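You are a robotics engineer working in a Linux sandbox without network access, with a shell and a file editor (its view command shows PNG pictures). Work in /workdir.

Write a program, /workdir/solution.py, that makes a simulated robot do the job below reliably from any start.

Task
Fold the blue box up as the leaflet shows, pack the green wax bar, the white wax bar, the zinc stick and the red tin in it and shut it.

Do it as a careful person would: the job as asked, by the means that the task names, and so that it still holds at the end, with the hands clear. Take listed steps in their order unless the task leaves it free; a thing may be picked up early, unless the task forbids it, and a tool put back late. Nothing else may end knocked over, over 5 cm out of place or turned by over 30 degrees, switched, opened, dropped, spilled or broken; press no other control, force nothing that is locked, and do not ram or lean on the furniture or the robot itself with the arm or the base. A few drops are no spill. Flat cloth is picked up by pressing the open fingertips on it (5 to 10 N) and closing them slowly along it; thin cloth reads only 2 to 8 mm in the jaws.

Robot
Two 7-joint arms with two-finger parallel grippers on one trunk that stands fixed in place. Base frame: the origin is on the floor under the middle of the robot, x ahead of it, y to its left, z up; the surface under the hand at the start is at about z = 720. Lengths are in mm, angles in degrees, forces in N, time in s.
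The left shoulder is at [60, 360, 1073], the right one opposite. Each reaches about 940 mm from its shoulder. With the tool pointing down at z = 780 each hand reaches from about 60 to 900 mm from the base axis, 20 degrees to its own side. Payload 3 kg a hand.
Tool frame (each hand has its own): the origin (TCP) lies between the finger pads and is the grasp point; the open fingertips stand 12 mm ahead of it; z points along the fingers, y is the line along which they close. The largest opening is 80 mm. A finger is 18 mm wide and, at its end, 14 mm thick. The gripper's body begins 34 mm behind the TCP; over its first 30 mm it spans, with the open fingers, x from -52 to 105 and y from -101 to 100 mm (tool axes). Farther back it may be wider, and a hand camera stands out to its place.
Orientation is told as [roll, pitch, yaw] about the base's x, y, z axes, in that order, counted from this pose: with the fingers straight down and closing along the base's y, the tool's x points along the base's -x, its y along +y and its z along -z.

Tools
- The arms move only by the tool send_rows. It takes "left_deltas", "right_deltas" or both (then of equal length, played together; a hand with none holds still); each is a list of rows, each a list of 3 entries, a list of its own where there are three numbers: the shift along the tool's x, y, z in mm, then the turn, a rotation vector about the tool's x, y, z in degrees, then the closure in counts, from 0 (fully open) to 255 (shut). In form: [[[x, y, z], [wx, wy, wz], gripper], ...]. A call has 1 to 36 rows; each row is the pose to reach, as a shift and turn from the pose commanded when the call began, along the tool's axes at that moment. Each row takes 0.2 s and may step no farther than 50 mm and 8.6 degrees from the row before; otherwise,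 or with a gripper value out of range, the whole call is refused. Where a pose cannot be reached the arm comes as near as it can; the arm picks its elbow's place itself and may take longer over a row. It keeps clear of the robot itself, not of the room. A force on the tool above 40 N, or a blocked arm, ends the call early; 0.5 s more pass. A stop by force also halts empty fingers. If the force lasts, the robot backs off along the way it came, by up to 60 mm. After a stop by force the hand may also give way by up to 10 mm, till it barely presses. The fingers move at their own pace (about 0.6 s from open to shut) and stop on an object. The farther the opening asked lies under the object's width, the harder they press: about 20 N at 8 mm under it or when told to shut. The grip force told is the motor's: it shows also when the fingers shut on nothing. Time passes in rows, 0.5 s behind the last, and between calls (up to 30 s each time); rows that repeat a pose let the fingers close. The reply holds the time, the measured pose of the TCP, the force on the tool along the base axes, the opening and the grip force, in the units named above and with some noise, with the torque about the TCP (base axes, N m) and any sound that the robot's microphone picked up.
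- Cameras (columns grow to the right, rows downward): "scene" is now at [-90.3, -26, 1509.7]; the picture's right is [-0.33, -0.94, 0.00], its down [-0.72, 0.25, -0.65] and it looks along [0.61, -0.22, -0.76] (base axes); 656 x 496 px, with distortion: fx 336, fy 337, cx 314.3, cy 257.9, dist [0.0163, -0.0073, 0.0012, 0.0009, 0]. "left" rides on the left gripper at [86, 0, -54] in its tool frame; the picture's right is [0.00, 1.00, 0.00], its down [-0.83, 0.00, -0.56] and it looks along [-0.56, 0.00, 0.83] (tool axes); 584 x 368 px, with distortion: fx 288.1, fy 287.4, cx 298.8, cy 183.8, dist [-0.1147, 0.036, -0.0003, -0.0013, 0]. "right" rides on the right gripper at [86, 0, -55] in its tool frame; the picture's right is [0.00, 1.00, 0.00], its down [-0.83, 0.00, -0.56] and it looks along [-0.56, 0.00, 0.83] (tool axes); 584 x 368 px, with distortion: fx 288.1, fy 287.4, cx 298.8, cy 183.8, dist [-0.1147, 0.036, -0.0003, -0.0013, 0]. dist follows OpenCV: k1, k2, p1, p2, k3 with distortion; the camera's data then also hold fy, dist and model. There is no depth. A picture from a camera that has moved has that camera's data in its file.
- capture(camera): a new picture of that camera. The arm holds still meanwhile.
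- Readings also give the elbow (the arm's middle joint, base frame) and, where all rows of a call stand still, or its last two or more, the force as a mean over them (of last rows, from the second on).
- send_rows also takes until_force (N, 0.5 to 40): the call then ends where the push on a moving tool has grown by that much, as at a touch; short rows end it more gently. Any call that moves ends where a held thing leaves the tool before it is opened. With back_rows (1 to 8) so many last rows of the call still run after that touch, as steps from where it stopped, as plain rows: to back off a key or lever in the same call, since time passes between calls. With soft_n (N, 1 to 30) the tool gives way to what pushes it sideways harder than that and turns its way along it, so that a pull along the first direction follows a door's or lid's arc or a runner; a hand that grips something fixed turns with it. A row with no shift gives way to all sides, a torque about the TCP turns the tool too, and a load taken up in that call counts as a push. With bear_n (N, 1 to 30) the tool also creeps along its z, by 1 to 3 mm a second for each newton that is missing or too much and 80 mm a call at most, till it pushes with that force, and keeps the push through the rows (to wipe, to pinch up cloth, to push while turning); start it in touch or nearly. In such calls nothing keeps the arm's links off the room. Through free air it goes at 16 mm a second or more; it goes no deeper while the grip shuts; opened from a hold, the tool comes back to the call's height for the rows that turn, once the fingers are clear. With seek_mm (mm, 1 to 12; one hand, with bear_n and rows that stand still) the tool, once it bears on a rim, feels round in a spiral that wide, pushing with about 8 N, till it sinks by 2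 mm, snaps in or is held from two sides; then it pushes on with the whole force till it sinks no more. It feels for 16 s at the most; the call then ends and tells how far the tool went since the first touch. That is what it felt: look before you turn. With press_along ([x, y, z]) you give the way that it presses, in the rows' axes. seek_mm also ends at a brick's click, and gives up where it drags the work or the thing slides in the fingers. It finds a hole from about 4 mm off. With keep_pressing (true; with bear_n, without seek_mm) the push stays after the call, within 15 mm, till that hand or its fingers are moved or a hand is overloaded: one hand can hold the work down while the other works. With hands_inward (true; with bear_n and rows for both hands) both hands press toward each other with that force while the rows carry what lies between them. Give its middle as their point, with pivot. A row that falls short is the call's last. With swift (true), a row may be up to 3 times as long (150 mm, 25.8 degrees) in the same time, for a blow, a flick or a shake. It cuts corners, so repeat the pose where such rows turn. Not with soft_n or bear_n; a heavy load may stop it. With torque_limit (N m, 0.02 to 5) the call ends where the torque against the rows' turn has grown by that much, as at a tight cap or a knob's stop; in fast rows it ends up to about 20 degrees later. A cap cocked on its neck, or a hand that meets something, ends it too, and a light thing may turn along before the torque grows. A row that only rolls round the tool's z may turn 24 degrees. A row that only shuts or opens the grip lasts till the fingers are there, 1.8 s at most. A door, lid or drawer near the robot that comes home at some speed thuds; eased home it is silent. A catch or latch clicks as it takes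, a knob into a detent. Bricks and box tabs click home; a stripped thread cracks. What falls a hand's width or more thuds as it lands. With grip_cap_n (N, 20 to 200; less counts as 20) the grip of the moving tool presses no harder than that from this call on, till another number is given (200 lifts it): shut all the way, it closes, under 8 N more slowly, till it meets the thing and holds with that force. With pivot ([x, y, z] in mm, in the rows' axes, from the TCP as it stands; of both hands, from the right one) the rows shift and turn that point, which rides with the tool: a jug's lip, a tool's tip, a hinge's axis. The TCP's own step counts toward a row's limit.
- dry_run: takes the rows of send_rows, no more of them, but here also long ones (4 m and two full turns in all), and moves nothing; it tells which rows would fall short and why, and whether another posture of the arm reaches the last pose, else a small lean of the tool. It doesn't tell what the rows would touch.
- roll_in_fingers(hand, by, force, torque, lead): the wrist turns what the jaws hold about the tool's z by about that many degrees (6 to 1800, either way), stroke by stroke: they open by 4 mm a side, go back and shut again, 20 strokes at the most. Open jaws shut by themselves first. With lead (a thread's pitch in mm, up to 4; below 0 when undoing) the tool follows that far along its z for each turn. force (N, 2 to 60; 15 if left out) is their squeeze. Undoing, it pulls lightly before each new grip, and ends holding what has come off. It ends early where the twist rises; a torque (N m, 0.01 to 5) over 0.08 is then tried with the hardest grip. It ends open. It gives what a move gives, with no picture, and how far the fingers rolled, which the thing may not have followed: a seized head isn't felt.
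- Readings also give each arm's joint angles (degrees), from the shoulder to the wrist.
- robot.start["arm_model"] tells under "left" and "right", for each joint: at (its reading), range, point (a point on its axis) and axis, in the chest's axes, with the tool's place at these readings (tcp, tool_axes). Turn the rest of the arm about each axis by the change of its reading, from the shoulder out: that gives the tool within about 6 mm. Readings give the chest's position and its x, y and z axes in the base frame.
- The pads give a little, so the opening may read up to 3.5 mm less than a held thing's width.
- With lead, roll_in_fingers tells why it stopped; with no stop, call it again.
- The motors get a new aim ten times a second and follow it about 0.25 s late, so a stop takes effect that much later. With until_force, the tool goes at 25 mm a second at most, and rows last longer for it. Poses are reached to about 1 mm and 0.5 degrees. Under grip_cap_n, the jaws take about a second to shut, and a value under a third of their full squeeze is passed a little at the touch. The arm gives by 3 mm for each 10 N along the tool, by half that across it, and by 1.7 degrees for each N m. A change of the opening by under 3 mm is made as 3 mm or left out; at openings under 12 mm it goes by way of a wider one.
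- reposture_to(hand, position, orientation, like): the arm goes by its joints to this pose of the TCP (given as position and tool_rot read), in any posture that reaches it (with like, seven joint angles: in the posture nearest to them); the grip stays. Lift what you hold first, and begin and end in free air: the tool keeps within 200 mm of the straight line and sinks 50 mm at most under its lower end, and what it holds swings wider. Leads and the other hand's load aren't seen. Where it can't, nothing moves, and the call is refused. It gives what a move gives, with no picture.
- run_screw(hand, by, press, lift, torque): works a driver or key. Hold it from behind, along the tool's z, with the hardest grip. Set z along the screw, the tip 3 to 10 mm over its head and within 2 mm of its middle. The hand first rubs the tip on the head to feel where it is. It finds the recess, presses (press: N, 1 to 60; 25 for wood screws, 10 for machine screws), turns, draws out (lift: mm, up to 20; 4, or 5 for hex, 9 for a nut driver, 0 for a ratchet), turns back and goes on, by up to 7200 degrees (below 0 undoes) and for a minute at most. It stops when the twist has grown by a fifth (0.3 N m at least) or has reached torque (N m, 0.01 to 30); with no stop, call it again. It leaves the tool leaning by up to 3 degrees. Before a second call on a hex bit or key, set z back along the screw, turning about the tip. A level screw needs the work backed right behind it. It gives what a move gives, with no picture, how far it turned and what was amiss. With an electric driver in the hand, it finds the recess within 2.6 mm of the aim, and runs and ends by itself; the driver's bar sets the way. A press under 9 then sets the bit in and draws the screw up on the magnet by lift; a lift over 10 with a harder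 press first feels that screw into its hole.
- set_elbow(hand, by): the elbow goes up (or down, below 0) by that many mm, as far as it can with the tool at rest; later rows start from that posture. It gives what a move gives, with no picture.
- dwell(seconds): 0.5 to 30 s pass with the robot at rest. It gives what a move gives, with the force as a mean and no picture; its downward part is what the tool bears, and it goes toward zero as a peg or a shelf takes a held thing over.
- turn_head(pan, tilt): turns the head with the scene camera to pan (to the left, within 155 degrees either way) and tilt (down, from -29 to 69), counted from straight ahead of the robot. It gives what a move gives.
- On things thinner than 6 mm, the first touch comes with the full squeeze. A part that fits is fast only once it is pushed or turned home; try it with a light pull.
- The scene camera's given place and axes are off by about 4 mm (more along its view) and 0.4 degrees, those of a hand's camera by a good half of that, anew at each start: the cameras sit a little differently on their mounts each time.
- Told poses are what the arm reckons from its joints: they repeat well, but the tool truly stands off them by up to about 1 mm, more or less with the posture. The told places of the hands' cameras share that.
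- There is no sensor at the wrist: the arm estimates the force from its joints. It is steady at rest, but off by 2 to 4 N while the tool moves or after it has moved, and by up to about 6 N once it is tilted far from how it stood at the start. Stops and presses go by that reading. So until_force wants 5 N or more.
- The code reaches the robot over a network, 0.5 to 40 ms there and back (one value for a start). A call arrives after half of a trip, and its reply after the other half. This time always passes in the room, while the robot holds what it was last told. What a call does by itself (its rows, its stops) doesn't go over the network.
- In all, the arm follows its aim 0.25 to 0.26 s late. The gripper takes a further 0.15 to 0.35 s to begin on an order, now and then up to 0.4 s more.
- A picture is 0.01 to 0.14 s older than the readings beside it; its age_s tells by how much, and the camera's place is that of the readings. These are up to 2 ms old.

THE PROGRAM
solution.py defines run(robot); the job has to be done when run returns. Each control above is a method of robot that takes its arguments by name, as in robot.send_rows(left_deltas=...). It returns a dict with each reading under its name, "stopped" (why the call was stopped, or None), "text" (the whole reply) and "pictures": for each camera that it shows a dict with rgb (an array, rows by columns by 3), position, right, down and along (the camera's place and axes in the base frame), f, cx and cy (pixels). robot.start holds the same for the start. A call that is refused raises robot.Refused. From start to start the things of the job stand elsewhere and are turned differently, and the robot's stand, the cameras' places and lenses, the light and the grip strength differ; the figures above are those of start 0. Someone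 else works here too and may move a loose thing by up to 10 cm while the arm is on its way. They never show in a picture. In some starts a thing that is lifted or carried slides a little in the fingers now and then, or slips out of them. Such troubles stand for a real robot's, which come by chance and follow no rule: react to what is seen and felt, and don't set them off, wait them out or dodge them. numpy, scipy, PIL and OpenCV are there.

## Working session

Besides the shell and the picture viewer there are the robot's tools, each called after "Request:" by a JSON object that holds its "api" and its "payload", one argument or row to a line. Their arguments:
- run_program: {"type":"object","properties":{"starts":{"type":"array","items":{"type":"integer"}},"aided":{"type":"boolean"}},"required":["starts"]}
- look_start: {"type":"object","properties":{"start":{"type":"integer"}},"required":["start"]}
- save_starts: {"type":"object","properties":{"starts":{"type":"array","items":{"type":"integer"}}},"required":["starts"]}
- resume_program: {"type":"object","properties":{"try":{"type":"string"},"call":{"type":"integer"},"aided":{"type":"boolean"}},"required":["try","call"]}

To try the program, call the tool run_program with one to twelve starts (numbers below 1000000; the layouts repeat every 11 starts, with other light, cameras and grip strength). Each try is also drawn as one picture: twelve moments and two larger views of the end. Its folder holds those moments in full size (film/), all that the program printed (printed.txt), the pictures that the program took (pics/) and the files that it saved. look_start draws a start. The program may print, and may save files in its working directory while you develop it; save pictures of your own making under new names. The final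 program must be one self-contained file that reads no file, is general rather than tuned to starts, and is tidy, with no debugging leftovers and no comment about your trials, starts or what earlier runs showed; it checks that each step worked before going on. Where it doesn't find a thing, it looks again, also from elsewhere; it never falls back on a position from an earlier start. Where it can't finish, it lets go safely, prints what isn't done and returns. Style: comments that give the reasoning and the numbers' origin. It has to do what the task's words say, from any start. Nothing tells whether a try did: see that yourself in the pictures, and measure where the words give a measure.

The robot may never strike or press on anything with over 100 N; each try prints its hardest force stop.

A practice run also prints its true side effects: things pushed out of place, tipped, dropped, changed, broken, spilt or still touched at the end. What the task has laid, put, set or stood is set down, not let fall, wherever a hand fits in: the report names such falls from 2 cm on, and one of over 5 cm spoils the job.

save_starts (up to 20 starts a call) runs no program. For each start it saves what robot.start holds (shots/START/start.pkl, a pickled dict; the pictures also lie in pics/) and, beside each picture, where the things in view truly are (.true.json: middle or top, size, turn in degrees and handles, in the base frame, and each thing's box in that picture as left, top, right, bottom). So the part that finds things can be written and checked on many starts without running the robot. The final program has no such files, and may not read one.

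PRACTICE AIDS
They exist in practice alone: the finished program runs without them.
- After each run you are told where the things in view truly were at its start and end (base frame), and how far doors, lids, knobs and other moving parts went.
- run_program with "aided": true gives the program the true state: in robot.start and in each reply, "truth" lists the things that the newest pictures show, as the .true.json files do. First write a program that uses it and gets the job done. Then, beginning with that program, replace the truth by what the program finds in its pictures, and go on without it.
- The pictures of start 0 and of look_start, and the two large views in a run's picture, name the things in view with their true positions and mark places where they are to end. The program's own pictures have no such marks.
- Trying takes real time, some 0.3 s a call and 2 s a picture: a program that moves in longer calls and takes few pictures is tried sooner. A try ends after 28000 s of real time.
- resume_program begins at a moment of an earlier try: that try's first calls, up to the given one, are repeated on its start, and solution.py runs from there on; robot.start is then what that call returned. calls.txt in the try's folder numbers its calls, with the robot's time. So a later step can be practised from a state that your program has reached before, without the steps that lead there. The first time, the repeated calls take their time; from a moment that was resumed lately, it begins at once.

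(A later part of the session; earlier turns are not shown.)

Request:
{"api": "run_program", "payload": {
  "starts": [275,279,280,281,283,285,287,288,289,293,295],
  "aided": true
}}

```text
start 275: the program ran to its end; ended at 1326 s after 698 calls; force stops 0; side effects: none; picture: runs/142_start275/film.png
truly, at the start (base frame, mm): blue box middle [682.0, -387.0, 721.0], turned 61.0 degrees; green wax bar middle [535.0, -80.0, 732.0], turned 129.0 degrees; blue box inside top [680.0, -386.0, 723.0], turned 61.0 degrees; white wax bar middle [445.0, -22.0, 732.0], turned 76.0 degrees; zinc stick middle [496.0, -570.0, 733.0], turned -40.0 degrees; red tin middle [574.0, -564.0, 731.0], turned 84.0 degrees; blue box right lid wing middle [577.0, -215.0, 721.0], turned to 0.0 degrees (shut 90.0, open 0.0); blue box left lid wing middle [480.0, -393.0, 721.0], turned to 0.0 degrees (shut 90.0, open 0.0); leaflet middle [893.0, -3.0, 853.0], turned -72.0 degrees; blue box right back ear middle [658.0, -248.0, 721.0], turned to 0.0 degrees (shut 90.0, open 0.0); blue box left back ear middle [551.0, -443.0, 721.0], turned to 0.0 degrees (shut 90.0, open 0.0); blue box lid flap middle [461.0, -267.0, 721.0], turned to 0.0 degrees (shut 90.0, open 0.0); blue box lid middle [531.0, -305.0, 721.0], turned to 0.0 degrees (shut 90.0, open 0.0); blue box right side middle [735.0, -290.0, 721.0], turned to 0.0 degrees (shut 90.0, open 0.0); blue box back wall middle [604.0, -345.0, 721.0], turned to -0.0 degrees (shut 90.0, open 0.0); blue box left side middle [629.0, -485.0, 721.0], turned to 0.0 degrees (shut 90.0, open 0.0)
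truly, at the end (base frame, mm): blue box middle [550.0, -209.0, 721.0], turned -168.0 degrees; green wax bar middle [600.0, -187.0, 735.0], turned 102.0 degrees; blue box inside top [551.0, -211.0, 723.0], turned -168.0 degrees; blue box lid middle [552.0, -216.0, 760.0], turned to 93.6 degrees (shut 90.0, open 0.0); blue box back wall middle [565.0, -277.0, 741.0], turned to 86.8 degrees (shut 90.0, open 0.0); blue box left lid wing middle [636.0, -195.0, 746.0], turned to 93.8 degrees (shut 90.0, open 0.0); blue box left side middle [640.0, -189.0, 741.0], turned to 89.9 degrees (shut 90.0, open 0.0); blue box wall top middle [536.0, -144.0, 761.0], turned to 86.9 degrees (shut 90.0, open 0.0); blue box right back ear middle [497.0, -288.0, 741.0], turned to 89.2 degrees (shut 90.0, open 0.0); blue box lid flap middle [538.0, -152.0, 744.0], turned to 85.6 degrees (shut 90.0, open 0.0); blue box inner wall middle [537.0, -148.0, 742.0], turned to 92.0 degrees (shut 90.0, open 0.0); blue box right lid wing middle [468.0, -232.0, 746.0], turned to 94.3 degrees (shut 90.0, open 0.0); blue box front wall middle [536.0, -141.0, 741.0], turned to 89.2 degrees (shut 90.0, open 0.0); blue box right side middle [461.0, -228.0, 741.0], turned to 89.0 degrees (shut 90.0, open 0.0); blue box right front ear middle [470.0, -159.0, 741.0], turned to 89.5 degrees (shut 90.0, open 0.0); leaflet middle [893.0, -3.0, 853.0], turned -72.0 degrees
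truly, parts that move: blue box right lid wing turns from 90 (shut) to 0 (open) degrees: 0 at the start, 0 to 159.5 on the way, 94.3 at the end; blue box left lid wing turns from 90 (shut) to 0 (open) degrees: 0 at the start, 0 to 158.8 on the way, 93.8 at the end; blue box right back ear turns from 90 (shut) to 0 (open) degrees: 0 at the start, -22 to 155.9 on the way, 89.2 at the end; blue box left back ear turns from 90 (shut) to 0 (open) degrees: 0 at the start, -42.6 to 158.1 on the way, 89.3 at the end; blue box lid flap turns from 90 (shut) to 0 (open) degrees: 0 at the start, 0 to 101.1 on the way, 85.6 at the end; blue box lid turns from 90 (shut) to 0 (open) degrees: 0 at the start, 0 to 93.6 on the way, 93.6 at the end; blue box right side turns from 90 (shut) to 0 (open) degrees: 0 at the start, 0 to 145.5 on the way, 89 at the end; blue box back wall turns from 90 (shut) to 0 (open) degrees: -0 at the start, -0.4 to 91.1 on the way, 86.8 at the end
Getting the white wax bar out of the way: the jaws did not get the white wax bar
The box is folded, packed and shut.

start 279: the program ran to its end; ended at 1643 s after 855 calls; force stops 0; side effects: none; picture: runs/142_start279/film.png
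truly, at the start (base frame, mm): blue box middle [501.0, -463.0, 721.0], turned -111.0 degrees; green wax bar middle [592.0, -187.0, 732.0], turned 119.0 degrees; blue box inside top [503.0, -464.0, 723.0], turned -111.0 degrees; white wax bar middle [540.0, -80.0, 732.0], turned 147.0 degrees; zinc stick middle [641.0, -709.0, 733.0], turned -55.0 degrees; red tin middle [435.0, -691.0, 731.0], turned 151.0 degrees; blue box right front ear middle [378.0, -535.0, 721.0], turned to 0.0 degrees (shut 90.0, open 0.0); blue box right side middle [461.0, -567.0, 721.0], turned to 0.0 degrees (shut 90.0, open 0.0); blue box front wall middle [418.0, -432.0, 721.0], turned to -0.0 degrees (shut 90.0, open 0.0); blue box wall top middle [397.0, -424.0, 721.0], turned to -0.0 degrees (shut 90.0, open 0.0); blue box inner wall middle [376.0, -416.0, 721.0], turned to 0.0 degrees (shut 90.0, open 0.0); blue box right back ear middle [544.0, -598.0, 721.0], turned to 0.0 degrees (shut 90.0, open 0.0); blue box back wall middle [584.0, -495.0, 721.0], turned to -0.0 degrees (shut 90.0, open 0.0); blue box left front ear middle [456.0, -328.0, 721.0], turned to 0.0 degrees (shut 90.0, open 0.0); blue box left side middle [541.0, -359.0, 721.0], turned to 0.0 degrees (shut 90.0, open 0.0); blue box right lid wing middle [628.0, -620.0, 721.0], turned to 0.0 degrees (shut 90.0, open 0.0)
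truly, at the end (base frame, mm): blue box middle [537.0, -191.0, 721.0], turned -165.0 degrees; green wax bar middle [586.0, -168.0, 735.0], turned 105.0 degrees; blue box inside top [537.0, -192.0, 723.0], turned -165.0 degrees; white wax bar middle [486.0, -195.0, 735.0], turned 105.0 degrees; blue box lid middle [539.0, -198.0, 760.0], turned to 93.7 degrees (shut 90.0, open 0.0); blue box left back ear middle [621.0, -237.0, 741.0], turned to 89.2 degrees (shut 90.0, open 0.0); blue box back wall middle [555.0, -259.0, 741.0], turned to 86.8 degrees (shut 90.0, open 0.0); blue box left lid wing middle [621.0, -174.0, 746.0], turned to 95.8 degrees (shut 90.0, open 0.0); blue box left side middle [626.0, -168.0, 741.0], turned to 89.6 degrees (shut 90.0, open 0.0); blue box wall top middle [520.0, -127.0, 761.0], turned to 87.0 degrees (shut 90.0, open 0.0); blue box lid flap middle [523.0, -135.0, 744.0], turned to 85.6 degrees (shut 90.0, open 0.0); blue box inner wall middle [521.0, -130.0, 742.0], turned to 92.0 degrees (shut 90.0, open 0.0); blue box left front ear middle [586.0, -110.0, 741.0], turned to 89.5 degrees (shut 90.0, open 0.0); blue box right lid wing middle [455.0, -217.0, 746.0], turned to 95.1 degrees (shut 90.0, open 0.0); blue box front wall middle [520.0, -123.0, 741.0], turned to 89.2 degrees (shut 90.0, open 0.0); blue box right side middle [448.0, -214.0, 741.0], turned to 89.9 degrees (shut 90.0, open 0.0)
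truly, parts that move: blue box right front ear turns from 90 (shut) to 0 (open) degrees: 0 at the start, -39.1 to 149.6 on the way, 89.5 at the end; blue box right side turns from 90 (shut) to 0 (open) degrees: 0 at the start, 0 to 151 on the way, 89.9 at the end; blue box front wall turns from 90 (shut) to 0 (open) degrees: -0 at the start, -0.1 to 91.1 on the way, 89.2 at the end; blue box wall top turns from 90 (shut) to 0 (open) degrees: -0 at the start, -0 to 98.4 on the way, 87 at the end; blue box inner wall turns from 90 (shut) to 0 (open) degrees: 0 at the start, -0.1 to 106.6 on the way, 92 at the end; blue box right back ear turns from 90 (shut) to 0 (open) degrees: 0 at the start, -39.7 to 158.2 on the way, 89.3 at the end; blue box back wall turns from 90 (shut) to 0 (open) degrees: -0 at the start, -0.5 to 91.1 on the way, 86.8 at the end; blue box left front ear turns from 90 (shut) to 0 (open) degrees: 0 at the start, -34.4 to 149.4 on the way, 89.5 at the end
Sliding the box: stopped in row 24 (right hand): the force on the tool changed by as much as was asked; the commanded pose now lies on the row's line, as far along as the tool got
Getting the red tin packed: stopped in row 3 (right hand): the held thing left the tool; the commanded pose is now the measured one
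Getting the red tin packed: the jaws did not get the red tin
Getting the red tin packed: stopped in row 5 (right hand): the held thing left the tool; the commanded pose is now the measured one
The box is folded, packed and shut.

start 280: the program ran to its end; ended at 1491 s after 776 calls; force stops 0; side effects: none; picture: runs/142_start280/film.png
truly, at the start (base frame, mm): blue box middle [623.0, -259.0, 721.0], turned -90.0 degrees; green wax bar middle [567.0, 66.0, 732.0], turned 90.0 degrees; blue box inside top [624.0, -259.0, 723.0], turned -90.0 degrees; white wax bar middle [502.0, -65.0, 732.0], turned 173.0 degrees; zinc stick middle [599.0, -562.0, 733.0], turned -116.0 degrees; red tin middle [683.0, -492.0, 731.0], turned -135.0 degrees; leaflet middle [710.0, 154.0, 853.0], turned -79.0 degrees; blue box left side middle [623.0, -148.0, 721.0], turned to 0.0 degrees (shut 90.0, open 0.0); blue box left front ear middle [533.0, -148.0, 721.0], turned to 0.0 degrees (shut 90.0, open 0.0); blue box left back ear middle [711.0, -148.0, 721.0], turned to 0.0 degrees (shut 90.0, open 0.0); blue box right front ear middle [533.0, -370.0, 721.0], turned to 0.0 degrees (shut 90.0, open 0.0); blue box inner wall middle [489.0, -259.0, 721.0], turned to 0.0 degrees (shut 90.0, open 0.0); blue box left lid wing middle [797.0, -158.0, 721.0], turned to 0.0 degrees (shut 90.0, open 0.0); blue box wall top middle [511.0, -259.0, 721.0], turned to -0.0 degrees (shut 90.0, open 0.0); blue box front wall middle [534.0, -259.0, 721.0], turned to -0.0 degrees (shut 90.0, open 0.0); blue box back wall middle [711.0, -259.0, 721.0], turned to -0.0 degrees (shut 90.0, open 0.0)
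truly, at the end (base frame, mm): blue box middle [550.0, -234.0, 721.0], turned -170.0 degrees; green wax bar middle [600.0, -216.0, 735.0], turned 100.0 degrees; blue box inside top [550.0, -236.0, 723.0], turned -170.0 degrees; white wax bar middle [497.0, -233.0, 735.0], turned 99.0 degrees; blue box lid middle [551.0, -241.0, 760.0], turned to 93.6 degrees (shut 90.0, open 0.0); blue box back wall middle [562.0, -304.0, 741.0], turned to 86.8 degrees (shut 90.0, open 0.0); blue box left back ear middle [629.0, -288.0, 740.0], turned to 89.3 degrees (shut 90.0, open 0.0); blue box left lid wing middle [636.0, -224.0, 746.0], turned to 92.7 degrees (shut 90.0, open 0.0); blue box left side middle [640.0, -219.0, 741.0], turned to 91.3 degrees (shut 90.0, open 0.0); blue box wall top middle [539.0, -169.0, 761.0], turned to 86.9 degrees (shut 90.0, open 0.0); blue box right back ear middle [493.0, -311.0, 741.0], turned to 89.2 degrees (shut 90.0, open 0.0); blue box lid flap middle [540.0, -177.0, 744.0], turned to 85.6 degrees (shut 90.0, open 0.0); blue box inner wall middle [540.0, -173.0, 742.0], turned to 92.0 degrees (shut 90.0, open 0.0); blue box left front ear middle [605.0, -158.0, 740.0], turned to 89.5 degrees (shut 90.0, open 0.0); blue box right lid wing middle [465.0, -254.0, 746.0], turned to 89.4 degrees (shut 90.0, open 0.0); blue box front wall middle [538.0, -166.0, 741.0], turned to 89.2 degrees (shut 90.0, open 0.0)
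truly, parts that move: blue box left side turns from 90 (shut) to 0 (open) degrees: 0 at the start, 0 to 156.2 on the way, 91.3 at the end; blue box left front ear turns from 90 (shut) to 0 (open) degrees: 0 at the start, -57.1 to 150.9 on the way, 89.5 at the end; blue box left back ear turns from 90 (shut) to 0 (open) degrees: 0 at the start, -57.6 to 158.9 on the way, 89.3 at the end; blue box right front ear turns from 90 (shut) to 0 (open) degrees: 0 at the start, -37.3 to 150.5 on the way, 89.5 at the end; blue box inner wall turns from 90 (shut) to 0 (open) degrees: 0 at the start, -0.5 to 110.8 on the way, 92 at the end; blue box left lid wing turns from 90 (shut) to 0 (open) degrees: 0 at the start, 0 to 157.3 on the way, 92.7 at the end; blue box wall top turns from 90 (shut) to 0 (open) degrees: -0 at the start, -0 to 98.8 on the way, 86.9 at the end; blue box front wall turns from 90 (shut) to 0 (open) degrees: -0 at the start, -0.1 to 91.4 on the way, 89.2 at the end
The box is folded, packed and shut.

start 281: the program ran to its end; ended at 1511 s after 798 calls; force stops 0; side effects: none; picture: runs/142_start281/film.png
truly, at the start (base frame, mm): blue box middle [588.0, -295.0, 721.0], turned -81.0 degrees; green wax bar middle [639.0, -18.0, 732.0], turned -118.0 degrees; blue box inside top [589.0, -295.0, 723.0], turned -81.0 degrees; white wax bar middle [547.0, -70.0, 732.0], turned -98.0 degrees; zinc stick middle [562.0, -560.0, 733.0], turned -168.0 degrees; red tin middle [759.0, -494.0, 731.0], turned -66.0 degrees; blue box left front ear middle [482.0, -200.0, 721.0], turned to 0.0 degrees (shut 90.0, open 0.0); blue box left side middle [570.0, -185.0, 721.0], turned to 0.0 degrees (shut 90.0, open 0.0); blue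 box right front ear middle [516.0, -419.0, 721.0], turned to 0.0 degrees (shut 90.0, open 0.0); blue box inner wall middle [455.0, -316.0, 721.0], turned to -0.0 degrees (shut 90.0, open 0.0); blue box left back ear middle [657.0, -172.0, 721.0], turned to 0.0 degrees (shut 90.0, open 0.0); blue box wall top middle [477.0, -313.0, 721.0], turned to -0.0 degrees (shut 90.0, open 0.0); blue box front wall middle [500.0, -309.0, 721.0], turned to -0.0 degrees (shut 90.0, open 0.0); blue box right side middle [605.0, -405.0, 721.0], turned to 0.0 degrees (shut 90.0, open 0.0); blue box left lid wing middle [744.0, -167.0, 721.0], turned to 0.0 degrees (shut 90.0, open 0.0); blue box back wall middle [675.0, -281.0, 721.0], turned to -0.0 degrees (shut 90.0, open 0.0)
truly, at the end (base frame, mm): blue box middle [562.0, -185.0, 721.0], turned -170.0 degrees; green wax bar middle [611.0, -166.0, 735.0], turned -80.0 degrees; blue box inside top [562.0, -186.0, 723.0], turned -170.0 degrees; white wax bar middle [509.0, -184.0, 735.0], turned -80.0 degrees; red tin middle [560.0, -174.0, 734.0], turned -70.0 degrees; blue box lid middle [563.0, -192.0, 760.0], turned to 93.6 degrees (shut 90.0, open 0.0); blue box left back ear middle [641.0, -238.0, 741.0], turned to 89.3 degrees (shut 90.0, open 0.0); blue box back wall middle [574.0, -254.0, 741.0], turned to 86.8 degrees (shut 90.0, open 0.0); blue box left lid wing middle [647.0, -175.0, 746.0], turned to 95.2 degrees (shut 90.0, open 0.0); blue box left side middle [652.0, -169.0, 741.0], turned to 89.9 degrees (shut 90.0, open 0.0); blue box wall top middle [550.0, -120.0, 761.0], turned to 88.2 degrees (shut 90.0, open 0.0); blue box right back ear middle [505.0, -262.0, 741.0], turned to 89.2 degrees (shut 90.0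, open 0.0); blue box lid flap middle [551.0, -128.0, 744.0], turned to 85.7 degrees (shut 90.0, open 0.0); blue box inner wall middle [551.0, -124.0, 742.0], turned to 90.7 degrees (shut 90.0, open 0.0); blue box left front ear middle [616.0, -108.0, 741.0], turned to 89.5 degrees (shut 90.0, open 0.0); blue box right lid wing middle [478.0, -205.0, 746.0], turned to 94.3 degrees (shut 90.0, open 0.0)
truly, parts that move: blue box left front ear turns from 90 (shut) to 0 (open) degrees: 0 at the start, -52.3 to 148 on the way, 89.5 at the end; blue box left side turns from 90 (shut) to 0 (open) degrees: 0 at the start, 0 to 154.8 on the way, 89.9 at the end; blue box right front ear turns from 90 (shut) to 0 (open) degrees: 0 at the start, -31.7 to 154.2 on the way, 89.5 at the end; blue box inner wall turns from 90 (shut) to 0 (open) degrees: -0 at the start, -0.4 to 107.5 on the way, 90.7 at the end; blue box left back ear turns from 90 (shut) to 0 (open) degrees: 0 at the start, -52.9 to 156.8 on the way, 89.3 at the end; blue box wall top turns from 90 (shut) to 0 (open) degrees: -0 at the start, -0 to 98.6 on the way, 88.2 at the end; blue box front wall turns from 90 (shut) to 0 (open) degrees: -0 at the start, -0.1 to 91.3 on the way, 89.2 at the end; blue box right side turns from 90 (shut) to 0 (open) degrees: 0 at the start, 0 to 149.2 on the way, 89 at the end
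Getting the red tin out of the way: the jaws did not get the red tin
Getting the red tin packed: stopped in row 8 (right hand): the held thing left the tool; the commanded pose is now the measured one
The box is folded, packed and shut.

start 283: the program ran to its end; ended at 1351 s after 711 calls; force stops 0; side effects: none; picture: runs/142_start283/film.png
truly, at the start (base frame, mm): blue box middle [637.0, -303.0, 721.0], turned -91.0 degrees; green wax bar middle [463.0, -51.0, 732.0], turned 23.0 degrees; blue box inside top [639.0, -303.0, 723.0], turned -91.0 degrees; white wax bar middle [595.0, -18.0, 732.0], turned -58.0 degrees; zinc stick middle [639.0, -587.0, 733.0], turned 74.0 degrees; red tin middle [644.0, -488.0, 731.0], turned 134.0 degrees; blue box left front ear middle [550.0, -191.0, 721.0], turned to 0.0 degrees (shut 90.0, open 0.0); blue box left side middle [640.0, -192.0, 721.0], turned to 0.0 degrees (shut 90.0, open 0.0); blue box inner wall middle [503.0, -301.0, 721.0], turned to 0.0 degrees (shut 90.0, open 0.0); blue box wall top middle [526.0, -301.0, 721.0], turned to -0.0 degrees (shut 90.0, open 0.0); blue box front wall middle [548.0, -301.0, 721.0], turned to -0.0 degrees (shut 90.0, open 0.0); blue box right front ear middle [545.0, -412.0, 721.0], turned to 0.0 degrees (shut 90.0, open 0.0); blue box left back ear middle [728.0, -194.0, 721.0], turned to 0.0 degrees (shut 90.0, open 0.0); blue box right side middle [635.0, -414.0, 721.0], turned to 0.0 degrees (shut 90.0, open 0.0); leaflet middle [820.0, 121.0, 853.0], turned -78.0 degrees; blue box back wall middle [726.0, -305.0, 721.0], turned to -0.0 degrees (shut 90.0, open 0.0)
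truly, at the end (base frame, mm): blue box middle [545.0, -209.0, 721.0], turned -171.0 degrees; green wax bar middle [595.0, -189.0, 735.0], turned -81.0 degrees; blue box inside top [546.0, -210.0, 723.0], turned -171.0 degrees; white wax bar middle [492.0, -206.0, 735.0], turned -80.0 degrees; red tin middle [544.0, -198.0, 734.0], turned 170.0 degrees; blue box left back ear middle [624.0, -263.0, 741.0], turned to 89.3 degrees (shut 90.0, open 0.0); blue box left lid wing middle [631.0, -200.0, 746.0], turned to 95.1 degrees (shut 90.0, open 0.0); blue box left side middle [636.0, -194.0, 741.0], turned to 89.8 degrees (shut 90.0, open 0.0); blue box back wall middle [557.0, -278.0, 741.0], turned to 86.8 degrees (shut 90.0, open 0.0); blue box lid middle [547.0, -216.0, 760.0], turned to 93.6 degrees (shut 90.0, open 0.0); blue box left front ear middle [601.0, -133.0, 741.0], turned to 89.5 degrees (shut 90.0, open 0.0); blue box wall top middle [535.0, -143.0, 761.0], turned to 87.6 degrees (shut 90.0, open 0.0); blue box lid flap middle [536.0, -152.0, 744.0], turned to 85.7 degrees (shut 90.0, open 0.0); blue box right back ear middle [487.0, -285.0, 741.0], turned to 89.2 degrees (shut 90.0, open 0.0); blue box inner wall middle [535.0, -147.0, 742.0], turned to 91.4 degrees (shut 90.0, open 0.0); blue box front wall middle [534.0, -140.0, 741.0], turned to 89.2 degrees (shut 90.0, open 0.0)
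truly, parts that move: blue box left front ear turns from 90 (shut) to 0 (open) degrees: 0 at the start, -39 to 150.2 on the way, 89.5 at the end; blue box left side turns from 90 (shut) to 0 (open) degrees: 0 at the start, 0 to 151 on the way, 89.8 at the end; blue box inner wall turns from 90 (shut) to 0 (open) degrees: 0 at the start, -0.3 to 109.9 on the way, 91.4 at the end; blue box wall top turns from 90 (shut) to 0 (open) degrees: -0 at the start, -0 to 98.4 on the way, 87.6 at the end; blue box front wall turns from 90 (shut) to 0 (open) degrees: -0 at the start, -0.1 to 90.8 on the way, 89.2 at the end; blue box right front ear turns from 90 (shut) to 0 (open) degrees: 0 at the start, -24.3 to 149.9 on the way, 89.5 at the end; blue box left back ear turns from 90 (shut) to 0 (open) degrees: 0 at the start, -39.6 to 155.4 on the way, 89.3 at the end; blue box right side turns from 90 (shut) to 0 (open) degrees: 0 at the start, 0 to 146.6 on the way, 89 at the end
Stopped: the box does not look as it should. Not done: shut the lid.

start 285: the program ran to its end; ended at 1557 s after 830 calls; force stops 0; side effects: none; picture: runs/142_start285/film.png
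truly, at the start (base frame, mm): blue box middle [713.0, -192.0, 721.0], turned 91.0 degrees; green wax bar middle [488.0, 2.0, 732.0], turned 103.0 degrees; blue box inside top [711.0, -192.0, 723.0], turned 91.0 degrees; white wax bar middle [650.0, 38.0, 732.0], turned 30.0 degrees; zinc stick middle [650.0, -586.0, 733.0], turned 127.0 degrees; red tin middle [799.0, -470.0, 731.0], turned 125.0 degrees; blue box right lid wing middle [537.0, -92.0, 721.0], turned to 0.0 degrees (shut 90.0, open 0.0); blue box right back ear middle [624.0, -82.0, 721.0], turned to 0.0 degrees (shut 90.0, open 0.0); blue box left lid wing middle [539.0, -295.0, 721.0], turned to 0.0 degrees (shut 90.0, open 0.0); blue box lid flap middle [461.0, -194.0, 721.0], turned to 0.0 degrees (shut 90.0, open 0.0); blue box lid middle [541.0, -194.0, 721.0], turned to 0.0 degrees (shut 90.0, open 0.0); blue box right side middle [712.0, -81.0, 721.0], turned to 0.0 degrees (shut 90.0, open 0.0); blue box left back ear middle [626.0, -304.0, 721.0], turned to 0.0 degrees (shut 90.0, open 0.0); blue box back wall middle [624.0, -193.0, 721.0], turned to -0.0 degrees (shut 90.0, open 0.0)
truly, at the end (base frame, mm): blue box middle [553.0, -179.0, 721.0], turned -168.0 degrees; green wax bar middle [603.0, -158.0, 735.0], turned 102.0 degrees; blue box inside top [554.0, -180.0, 723.0], turned -168.0 degrees; white wax bar middle [501.0, -179.0, 735.0], turned 102.0 degrees; red tin middle [551.0, -167.0, 734.0], turned 157.0 degrees; blue box lid middle [555.0, -186.0, 760.0], turned to 93.8 degrees (shut 90.0, open 0.0); blue box left back ear middle [635.0, -229.0, 741.0], turned to 89.2 degrees (shut 90.0, open 0.0); blue box back wall middle [568.0, -247.0, 741.0], turned to 86.8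 degrees (shut 90.0, open 0.0); blue box left lid wing middle [638.0, -166.0, 745.0], turned to 94.3 degrees (shut 90.0, open 0.0); blue box left side middle [643.0, -160.0, 741.0], turned to 89.2 degrees (shut 90.0, open 0.0); blue box wall top middle [539.0, -114.0, 761.0], turned to 87.1 degrees (shut 90.0, open 0.0); blue box right back ear middle [499.0, -258.0, 741.0], turned to 89.3 degrees (shut 90.0, open 0.0); blue box lid flap middle [541.0, -122.0, 744.0], turned to 85.5 degrees (shut 90.0, open 0.0); blue box inner wall middle [540.0, -118.0, 742.0], turned to 91.9 degrees (shut 90.0, open 0.0); blue box left front ear middle [605.0, -100.0, 741.0], turned to 89.5 degrees (shut 90.0, open 0.0); blue box right lid wing middle [470.0, -201.0, 745.0], turned to 94.7 degrees (shut 90.0, open 0.0)
truly, parts that move: blue box right lid wing turns from 90 (shut) to 0 (open) degrees: 0 at the start, 0 to 158.4 on the way, 94.7 at the end; blue box right back ear turns from 90 (shut) to 0 (open) degrees: 0 at the start, -17.3 to 154.7 on the way, 89.3 at the end; blue box left lid wing turns from 90 (shut) to 0 (open) degrees: 0 at the start, 0 to 158.6 on the way, 94.3 at the end; blue box lid flap turns from 90 (shut) to 0 (open) degrees: 0 at the start, 0 to 101.4 on the way, 85.5 at the end; blue box lid turns from 90 (shut) to 0 (open) degrees: 0 at the start, -0.1 to 93.8 on the way, 93.8 at the end; blue box right side turns from 90 (shut) to 0 (open) degrees: 0 at the start, 0 to 143.7 on the way, 89.1 at the end; blue box left back ear turns from 90 (shut) to 0 (open) degrees: 0 at the start, -40.8 to 158.9 on the way, 89.2 at the end; blue box back wall turns from 90 (shut) to 0 (open) degrees: -0 at the start, -0.5 to 91.2 on the way, 86.8 at the end
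The box is folded, packed and shut.

start 287: the program ran to its end; ended at 1591 s after 828 calls; force stops 1, the hardest at 40 N; side effects: none; picture: runs/142_start287/film.png
truly, at the start (base frame, mm): blue box middle [540.0, -422.0, 721.0], turned -114.0 degrees; green wax bar middle [469.0, -183.0, 732.0], turned 96.0 degrees; blue box inside top [541.0, -422.0, 723.0], turned -114.0 degrees; white wax bar middle [499.0, -59.0, 732.0], turned -29.0 degrees; zinc stick middle [477.0, -639.0, 733.0], turned 130.0 degrees; red tin middle [586.0, -694.0, 731.0], turned -2.0 degrees; blue box right front ear middle [412.0, -486.0, 721.0], turned to 0.0 degrees (shut 90.0, open 0.0); blue box right side middle [494.0, -523.0, 721.0], turned to 0.0 degrees (shut 90.0, open 0.0); blue box right back ear middle [575.0, -559.0, 721.0], turned to 0.0 degrees (shut 90.0, open 0.0); blue box front wall middle [458.0, -386.0, 721.0], turned to -0.0 degrees (shut 90.0, open 0.0); blue box wall top middle [438.0, -376.0, 721.0], turned to -0.0 degrees (shut 90.0, open 0.0); blue box inner wall middle [417.0, -367.0, 721.0], turned to 0.0 degrees (shut 90.0, open 0.0); blue box back wall middle [621.0, -458.0, 721.0], turned to -0.0 degrees (shut 90.0, open 0.0); blue box right lid wing middle [658.0, -586.0, 721.0], turned to 0.0 degrees (shut 90.0, open 0.0); blue box left front ear middle [503.0, -284.0, 721.0], turned to 0.0 degrees (shut 90.0, open 0.0); leaflet middle [766.0, -4.0, 853.0], turned -91.0 degrees
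truly, at the end (base frame, mm): blue box middle [511.0, -237.0, 721.0], turned -179.0 degrees; green wax bar middle [564.0, -224.0, 735.0], turned 91.0 degrees; blue box inside top [511.0, -239.0, 723.0], turned -179.0 degrees; white wax bar middle [460.0, -228.0, 735.0], turned -89.0 degrees; blue box lid middle [511.0, -244.0, 761.0], turned to 93.2 degrees (shut 90.0, open 0.0); blue box left back ear middle [582.0, -302.0, 741.0], turned to 89.2 degrees (shut 90.0, open 0.0); blue box back wall middle [512.0, -307.0, 741.0], turned to 86.8 degrees (shut 90.0, open 0.0); blue box left lid wing middle [597.0, -240.0, 746.0], turned to 94.0 degrees (shut 90.0, open 0.0); blue box left side middle [602.0, -235.0, 741.0], turned to 89.0 degrees (shut 90.0, open 0.0); blue box wall top middle [509.0, -171.0, 761.0], turned to 88.2 degrees (shut 90.0, open 0.0); blue box lid flap middle [509.0, -180.0, 745.0], turned to 86.0 degrees (shut 90.0, open 0.0); blue box right back ear middle [443.0, -305.0, 741.0], turned to 89.2 degrees (shut 90.0, open 0.0); blue box inner wall middle [509.0, -175.0, 742.0], turned to 90.7 degrees (shut 90.0, open 0.0); blue box left front ear middle [577.0, -170.0, 741.0], turned to 89.5 degrees (shut 90.0, open 0.0); blue box right lid wing middle [425.0, -244.0, 746.0], turned to 94.6 degrees (shut 90.0, open 0.0); blue box front wall middle [509.0, -168.0, 741.0], turned to 89.2 degrees (shut 90.0, open 0.0)
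truly, parts that move: blue box right front ear turns from 90 (shut) to 0 (open) degrees: 0 at the start, -27.8 to 150.5 on the way, 89.5 at the end; blue box right side turns from 90 (shut) to 0 (open) degrees: 0 at the start, 0 to 147.9 on the way, 88.9 at the end; blue box right back ear turns from 90 (shut) to 0 (open) degrees: 0 at the start, -27.8 to 156 on the way, 89.2 at the end; blue box front wall turns from 90 (shut) to 0 (open) degrees: -0 at the start, -0.1 to 91.6 on the way, 89.2 at the end; blue box wall top turns from 90 (shut) to 0 (open) degrees: -0 at the start, -0 to 98.5 on the way, 88.2 at the end; blue box inner wall turns from 90 (shut) to 0 (open) degrees: 0 at the start, -0.5 to 105.4 on the way, 90.7 at the end; blue box back wall turns from 90 (shut) to 0 (open) degrees: -0 at the start, -0.6 to 90.8 on the way, 86.8 at the end; blue box right lid wing turns from 90 (shut) to 0 (open) degrees: 0 at the start, 0 to 159.5 on the way, 94.6 at the end
Sliding the box: stopped in row 20 (right hand): the force on the tool passed its limit at 40 N (the readings are from after the stop); the commanded pose is now the measured one
The box is folded, packed and shut.

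start 288: the program ran to its end; ended at 1499 s after 794 calls; force stops 0; side effects: none; picture: runs/142_start288/film.png
truly, at the start (base frame, mm): blue box middle [616.0, -223.0, 721.0], turned -62.0 degrees; green wax bar middle [422.0, -23.0, 732.0], turned 138.0 degrees; blue box inside top [617.0, -222.0, 723.0], turned -62.0 degrees; white wax bar middle [563.0, -27.0, 732.0], turned 36.0 degrees; zinc stick middle [600.0, -482.0, 733.0], turned -62.0 degrees; red tin middle [665.0, -444.0, 731.0], turned 94.0 degrees; blue box right front ear middle [588.0, -363.0, 721.0], turned to 0.0 degrees (shut 90.0, open 0.0); blue box inner wall middle [497.0, -285.0, 721.0], turned to 0.0 degrees (shut 90.0, open 0.0); blue box wall top middle [517.0, -275.0, 721.0], turned to -0.0 degrees (shut 90.0, open 0.0); blue box left side middle [564.0, -124.0, 721.0], turned to 0.0 degrees (shut 90.0, open 0.0); blue box front wall middle [537.0, -264.0, 721.0], turned to -0.0 degrees (shut 90.0, open 0.0); blue box left back ear middle [641.0, -83.0, 721.0], turned to 0.0 degrees (shut 90.0, open 0.0); blue box left front ear middle [484.0, -167.0, 721.0], turned to 0.0 degrees (shut 90.0, open 0.0); blue box right side middle [668.0, -321.0, 721.0], turned to 0.0 degrees (shut 90.0, open 0.0); blue box left lid wing middle [722.0, -51.0, 721.0], turned to 0.0 degrees (shut 90.0, open 0.0); blue box back wall middle [694.0, -181.0, 721.0], turned to -0.0 degrees (shut 90.0, open 0.0)
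truly, at the end (base frame, mm): blue box middle [547.0, -211.0, 721.0], turned -171.0 degrees; green wax bar middle [597.0, -192.0, 735.0], turned 98.0 degrees; blue box inside top [548.0, -213.0, 723.0], turned -171.0 degrees; white wax bar middle [493.0, -207.0, 735.0], turned 99.0 degrees; blue box lid middle [549.0, -218.0, 760.0], turned to 93.8 degrees (shut 90.0, open 0.0); blue box left back ear middle [626.0, -265.0, 741.0], turned to 89.3 degrees (shut 90.0, open 0.0); blue box back wall middle [558.0, -280.0, 741.0], turned to 86.8 degrees (shut 90.0, open 0.0); blue box left lid wing middle [633.0, -202.0, 745.0], turned to 94.4 degrees (shut 90.0, open 0.0); blue box left side middle [638.0, -197.0, 741.0], turned to 89.8 degrees (shut 90.0, open 0.0); blue box wall top middle [537.0, -146.0, 761.0], turned to 88.8 degrees (shut 90.0, open 0.0); blue box right back ear middle [489.0, -287.0, 741.0], turned to 89.2 degrees (shut 90.0, open 0.0); blue box lid flap middle [539.0, -154.0, 744.0], turned to 85.5 degrees (shut 90.0, open 0.0); blue box inner wall middle [538.0, -149.0, 742.0], turned to 90.1 degrees (shut 90.0, open 0.0); blue box left front ear middle [604.0, -135.0, 741.0], turned to 89.5 degrees (shut 90.0, open 0.0); blue box right lid wing middle [463.0, -229.0, 745.0], turned to 91.2 degrees (shut 90.0, open 0.0); blue box front wall middle [537.0, -142.0, 741.0], turned to 89.2 degrees (shut 90.0, open 0.0)
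truly, parts that move: blue box right front ear turns from 90 (shut) to 0 (open) degrees: 0 at the start, -23.7 to 151.5 on the way, 89.5 at the end; blue box inner wall turns from 90 (shut) to 0 (open) degrees: 0 at the start, 0 to 103.8 on the way, 90.1 at the end; blue box wall top turns from 90 (shut) to 0 (open) degrees: -0 at the start, -0 to 98.5 on the way, 88.8 at the end; blue box left side turns from 90 (shut) to 0 (open) degrees: 0 at the start, 0 to 156.4 on the way, 89.8 at the end; blue box front wall turns from 90 (shut) to 0 (open) degrees: -0 at the start, -0.1 to 91.7 on the way, 89.2 at the end; blue box left back ear turns from 90 (shut) to 0 (open) degrees: 0 at the start, -58.2 to 156.6 on the way, 89.3 at the end; blue box left front ear turns from 90 (shut) to 0 (open) degrees: 0 at the start, -57.7 to 153.2 on the way, 89.5 at the end; blue box right side turns from 90 (shut) to 0 (open) degrees: 0 at the start, 0 to 146.3 on the way, 89.1 at the end
The box is folded, packed and shut.

start 289: the program ran to its end; ended at 1374 s after 723 calls; force stops 0; side effects: none; picture: runs/142_start289/film.png
truly, at the start (base frame, mm): blue box middle [572.0, -365.0, 721.0], turned -85.0 degrees; green wax bar middle [458.0, -117.0, 732.0], turned 63.0 degrees; blue box inside top [574.0, -365.0, 723.0], turned -85.0 degrees; white wax bar middle [601.0, -67.0, 732.0], turned 10.0 degrees; zinc stick middle [697.0, -638.0, 733.0], turned 127.0 degrees; red tin middle [679.0, -547.0, 731.0], turned -15.0 degrees; leaflet middle [765.0, 62.0, 853.0], turned -80.0 degrees; blue box inner wall middle [439.0, -376.0, 721.0], turned to 0.0 degrees (shut 90.0, open 0.0); blue box wall top middle [461.0, -374.0, 721.0], turned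 to -0.0 degrees (shut 90.0, open 0.0); blue box front wall middle [484.0, -372.0, 721.0], turned to -0.0 degrees (shut 90.0, open 0.0); blue box right front ear middle [492.0, -483.0, 721.0], turned to 0.0 degrees (shut 90.0, open 0.0); blue box left front ear middle [473.0, -262.0, 721.0], turned to 0.0 degrees (shut 90.0, open 0.0); blue box right side middle [582.0, -476.0, 721.0], turned to 0.0 degrees (shut 90.0, open 0.0); blue box left side middle [563.0, -254.0, 721.0], turned to 0.0 degrees (shut 90.0, open 0.0); blue box left back ear middle [651.0, -247.0, 721.0], turned to 0.0 degrees (shut 90.0, open 0.0); blue box left lid wing middle [738.0, -249.0, 721.0], turned to 0.0 degrees (shut 90.0, open 0.0)
truly, at the end (base frame, mm): blue box middle [525.0, -221.0, 721.0], turned -166.0 degrees; green wax bar middle [574.0, -199.0, 735.0], turned 104.0 degrees; blue box inside top [525.0, -222.0, 723.0], turned -166.0 degrees; white wax bar middle [472.0, -223.0, 735.0], turned -76.0 degrees; blue box lid middle [527.0, -228.0, 760.0], turned to 93.8 degrees (shut 90.0, open 0.0); blue box left back ear middle [608.0, -268.0, 741.0], turned to 89.3 degrees (shut 90.0, open 0.0); blue box back wall middle [542.0, -289.0, 741.0], turned to 86.8 degrees (shut 90.0, open 0.0); blue box left lid wing middle [610.0, -205.0, 745.0], turned to 93.4 degrees (shut 90.0, open 0.0); blue box left side middle [614.0, -199.0, 741.0], turned to 89.9 degrees (shut 90.0, open 0.0); blue box wall top middle [509.0, -157.0, 761.0], turned to 86.7 degrees (shut 90.0, open 0.0); blue box right back ear middle [473.0, -301.0, 741.0], turned to 89.3 degrees (shut 90.0, open 0.0); blue box lid flap middle [511.0, -165.0, 744.0], turned to 85.5 degrees (shut 90.0, open 0.0); blue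 box inner wall middle [510.0, -160.0, 742.0], turned to 92.2 degrees (shut 90.0, open 0.0); blue box left front ear middle [575.0, -141.0, 741.0], turned to 89.5 degrees (shut 90.0, open 0.0); blue box right lid wing middle [442.0, -246.0, 745.0], turned to 91.6 degrees (shut 90.0, open 0.0); blue box front wall middle [508.0, -153.0, 741.0], turned to 89.2 degrees (shut 90.0, open 0.0)
truly, parts that move: blue box inner wall turns from 90 (shut) to 0 (open) degrees: 0 at the start, -0.1 to 111 on the way, 92.2 at the end; blue box wall top turns from 90 (shut) to 0 (open) degrees: -0 at the start, -0 to 98.2 on the way, 86.7 at the end; blue box front wall turns from 90 (shut) to 0 (open) degrees: -0 at the start, -0.1 to 91.6 on the way, 89.2 at the end; blue box right front ear turns from 90 (shut) to 0 (open) degrees: 0 at the start, -24.2 to 148.8 on the way, 89.5 at the end; blue box left front ear turns from 90 (shut) to 0 (open) degrees: 0 at the start, -45.8 to 150.5 on the way, 89.5 at the end; blue box right side turns from 90 (shut) to 0 (open) degrees: 0 at the start, 0 to 146.5 on the way, 89.1 at the end; blue box left side turns from 90 (shut) to 0 (open) degrees: 0 at the start, 0 to 152.9 on the way, 89.9 at the end; blue box left back ear turns from 90 (shut) to 0 (open) degrees: 0 at the start, -46.3 to 158 on the way, 89.3 at the end
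The box is folded, packed and shut.

start 293: the program ran to its end; ended at 1481 s after 764 calls; force stops 0; side effects: none; picture: runs/142_start293/film.png
truly, at the start (base frame, mm): blue box middle [628.0, -283.0, 721.0], turned -91.0 degrees; green wax bar middle [508.0, -56.0, 732.0], turned -62.0 degrees; blue box inside top [629.0, -283.0, 723.0], turned -91.0 degrees; white wax bar middle [599.0, 6.0, 732.0], turned 4.0 degrees; zinc stick middle [561.0, -484.0, 733.0], turned 80.0 degrees; red tin middle [762.0, -463.0, 731.0], turned 30.0 degrees; blue box right front ear middle [536.0, -393.0, 721.0], turned to 0.0 degrees (shut 90.0, open 0.0); blue box right side middle [626.0, -394.0, 721.0], turned to 0.0 degrees (shut 90.0, open 0.0); blue box inner wall middle [494.0, -281.0, 721.0], turned to 0.0 degrees (shut 90.0, open 0.0); blue box wall top middle [516.0, -281.0, 721.0], turned to -0.0 degrees (shut 90.0, open 0.0); blue box front wall middle [539.0, -282.0, 721.0], turned to -0.0 degrees (shut 90.0, open 0.0); blue box left front ear middle [540.0, -171.0, 721.0], turned to 0.0 degrees (shut 90.0, open 0.0); blue box left side middle [630.0, -172.0, 721.0], turned to 0.0 degrees (shut 90.0, open 0.0); blue box right back ear middle [714.0, -396.0, 721.0], turned to 0.0 degrees (shut 90.0, open 0.0); blue box left back ear middle [718.0, -174.0, 721.0], turned to 0.0 degrees (shut 90.0, open 0.0); blue box back wall middle [716.0, -285.0, 721.0], turned to -0.0 degrees (shut 90.0, open 0.0)
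truly, at the end (base frame, mm): blue box middle [565.0, -172.0, 721.0], turned -174.0 degrees; green wax bar middle [616.0, -156.0, 735.0], turned -83.0 degrees; blue box inside top [565.0, -174.0, 723.0], turned -174.0 degrees; white wax bar middle [512.0, -169.0, 735.0], turned -83.0 degrees; blue box lid middle [566.0, -179.0, 760.0], turned to 93.7 degrees (shut 90.0, open 0.0); blue box left back ear middle [641.0, -230.0, 741.0], turned to 89.3 degrees (shut 90.0, open 0.0); blue box back wall middle [573.0, -242.0, 741.0], turned to 86.8 degrees (shut 90.0, open 0.0); blue box left lid wing middle [651.0, -167.0, 745.0], turned to 94.3 degrees (shut 90.0, open 0.0); blue box left side middle [656.0, -162.0, 741.0], turned to 90.1 degrees (shut 90.0, open 0.0); blue box wall top middle [558.0, -106.0, 761.0], turned to 89.3 degrees (shut 90.0, open 0.0); blue box right back ear middle [503.0, -245.0, 741.0], turned to 89.2 degrees (shut 90.0, open 0.0); blue box lid flap middle [558.0, -115.0, 744.0], turned to 85.5 degrees (shut 90.0, open 0.0); blue box inner wall middle [558.0, -110.0, 741.0], turned to 89.6 degrees (shut 90.0, open 0.0); blue box left front ear middle [624.0, -99.0, 741.0], turned to 89.5 degrees (shut 90.0, open 0.0); blue box right lid wing middle [480.0, -186.0, 745.0], turned to 94.5 degrees (shut 90.0, open 0.0); blue box front wall middle [557.0, -103.0, 741.0], turned to 89.2 degrees (shut 90.0, open 0.0)
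truly, parts that move: blue box right front ear turns from 90 (shut) to 0 (open) degrees: 0 at the start, -21.3 to 151.2 on the way, 89.5 at the end; blue box right side turns from 90 (shut) to 0 (open) degrees: 0 at the start, 0 to 145.5 on the way, 89.1 at the end; blue box inner wall turns from 90 (shut) to 0 (open) degrees: 0 at the start, -0.7 to 102.7 on the way, 89.6 at the end; blue box wall top turns from 90 (shut) to 0 (open) degrees: -0 at the start, -0 to 98.6 on the way, 89.3 at the end; blue box front wall turns from 90 (shut) to 0 (open) degrees: -0 at the start, -0.1 to 91.8 on the way, 89.2 at the end; blue box left front ear turns from 90 (shut) to 0 (open) degrees: 0 at the start, -44.1 to 150.7 on the way, 89.5 at the end; blue box left side turns from 90 (shut) to 0 (open) degrees: 0 at the start, 0 to 152.4 on the way, 90.1 at the end; blue box right back ear turns from 90 (shut) to 0 (open) degrees: 0 at the start, -21.8 to 157.5 on the way, 89.2 at the end
The box is folded, packed and shut.

start 295: the program ran to its end; ended at 1411 s after 753 calls; force stops 0; side effects: none; picture: runs/142_start295/film.png
truly, at the start (base frame, mm): blue box middle [463.0, -449.0, 721.0], turned -60.0 degrees; green wax bar middle [517.0, -91.0, 732.0], turned -121.0 degrees; blue box inside top [465.0, -448.0, 723.0], turned -60.0 degrees; white wax bar middle [526.0, -208.0, 732.0], turned -75.0 degrees; zinc stick middle [601.0, -627.0, 733.0], turned 60.0 degrees; red tin middle [497.0, -765.0, 731.0], turned -70.0 degrees; blue box wall top middle [366.0, -505.0, 721.0], turned to -0.0 degrees (shut 90.0, open 0.0); blue box front wall middle [386.0, -493.0, 721.0], turned to -0.0 degrees (shut 90.0, open 0.0); blue box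 inner wall middle [347.0, -516.0, 721.0], turned to -0.0 degrees (shut 90.0, open 0.0); blue box right front ear middle [441.0, -590.0, 721.0], turned to 0.0 degrees (shut 90.0, open 0.0); blue box right side middle [519.0, -545.0, 721.0], turned to 0.0 degrees (shut 90.0, open 0.0); blue box left front ear middle [330.0, -398.0, 721.0], turned to -0.0 degrees (shut 90.0, open 0.0); blue box left side middle [407.0, -353.0, 721.0], turned to 0.0 degrees (shut 90.0, open 0.0); blue box back wall middle [540.0, -404.0, 721.0], turned to -0.0 degrees (shut 90.0, open 0.0); blue box right back ear middle [595.0, -500.0, 721.0], turned to 0.0 degrees (shut 90.0, open 0.0); blue box left back ear middle [484.0, -309.0, 721.0], turned to 0.0 degrees (shut 90.0, open 0.0)
truly, at the end (base frame, mm): blue box middle [504.0, -254.0, 721.0], turned -166.0 degrees; green wax bar middle [553.0, -231.0, 735.0], turned -76.0 degrees; blue box inside top [505.0, -255.0, 723.0], turned -166.0 degrees; white wax bar middle [451.0, -256.0, 735.0], turned -76.0 degrees; blue box lid middle [506.0, -260.0, 760.0], turned to 93.6 degrees (shut 90.0, open 0.0); blue box left back ear middle [587.0, -301.0, 741.0], turned to 89.3 degrees (shut 90.0, open 0.0); blue box back wall middle [521.0, -322.0, 741.0], turned to 86.8 degrees (shut 90.0, open 0.0); blue box left lid wing middle [589.0, -237.0, 746.0], turned to 93.1 degrees (shut 90.0, open 0.0); blue box left side middle [593.0, -231.0, 741.0], turned to 89.8 degrees (shut 90.0, open 0.0); blue box wall top middle [488.0, -189.0, 761.0], turned to 87.8 degrees (shut 90.0, open 0.0); blue box right back ear middle [453.0, -335.0, 741.0], turned to 89.2 degrees (shut 90.0, open 0.0); blue box lid flap middle [490.0, -198.0, 744.0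], turned to 85.6 degrees (shut 90.0, open 0.0); blue box inner wall middle [489.0, -193.0, 742.0], turned to 91.1 degrees (shut 90.0, open 0.0); blue box right lid wing middle [422.0, -279.0, 746.0], turned to 93.9 degrees (shut 90.0, open 0.0); blue box front wall middle [487.0, -186.0, 741.0], turned to 89.2 degrees (shut 90.0, open 0.0); blue box right side middle [415.0, -276.0, 741.0], turned to 89.1 degrees (shut 90.0, open 0.0)
truly, parts that move: blue box wall top turns from 90 (shut) to 0 (open) degrees: -0 at the start, -0.4 to 97.6 on the way, 87.8 at the end; blue box front wall turns from 90 (shut) to 0 (open) degrees: -0 at the start, -0.1 to 91.5 on the way, 89.2 at the end; blue box inner wall turns from 90 (shut) to 0 (open) degrees: -0 at the start, -0 to 107.9 on the way, 91.1 at the end; blue box right front ear turns from 90 (shut) to 0 (open) degrees: 0 at the start, -27.5 to 147.4 on the way, 89.5 at the end; blue box right side turns from 90 (shut) to 0 (open) degrees: 0 at the start, 0 to 147.7 on the way, 89.1 at the end; blue box left front ear turns from 90 (shut) to 0 (open) degrees: -0 at the start, -34.9 to 149.4 on the way, 89.5 at the end; blue box left side turns from 90 (shut) to 0 (open) degrees: 0 at the start, 0 to 150 on the way, 89.8 at the end; blue box back wall turns from 90 (shut) to 0 (open) degrees: -0 at the start, -0.5 to 91 on the way, 86.8 at the end
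Sliding the box: stopped in row 26 (right hand): the force on the tool changed by as much as was asked; the commanded pose now lies on the row's line, as far along as the tool got
Sliding the box: stopped in row 14 (right hand): the force on the tool changed by as much as was asked; the commanded pose now lies on the row's line, as far along as the tool got
The box is folded, packed and shut.
```

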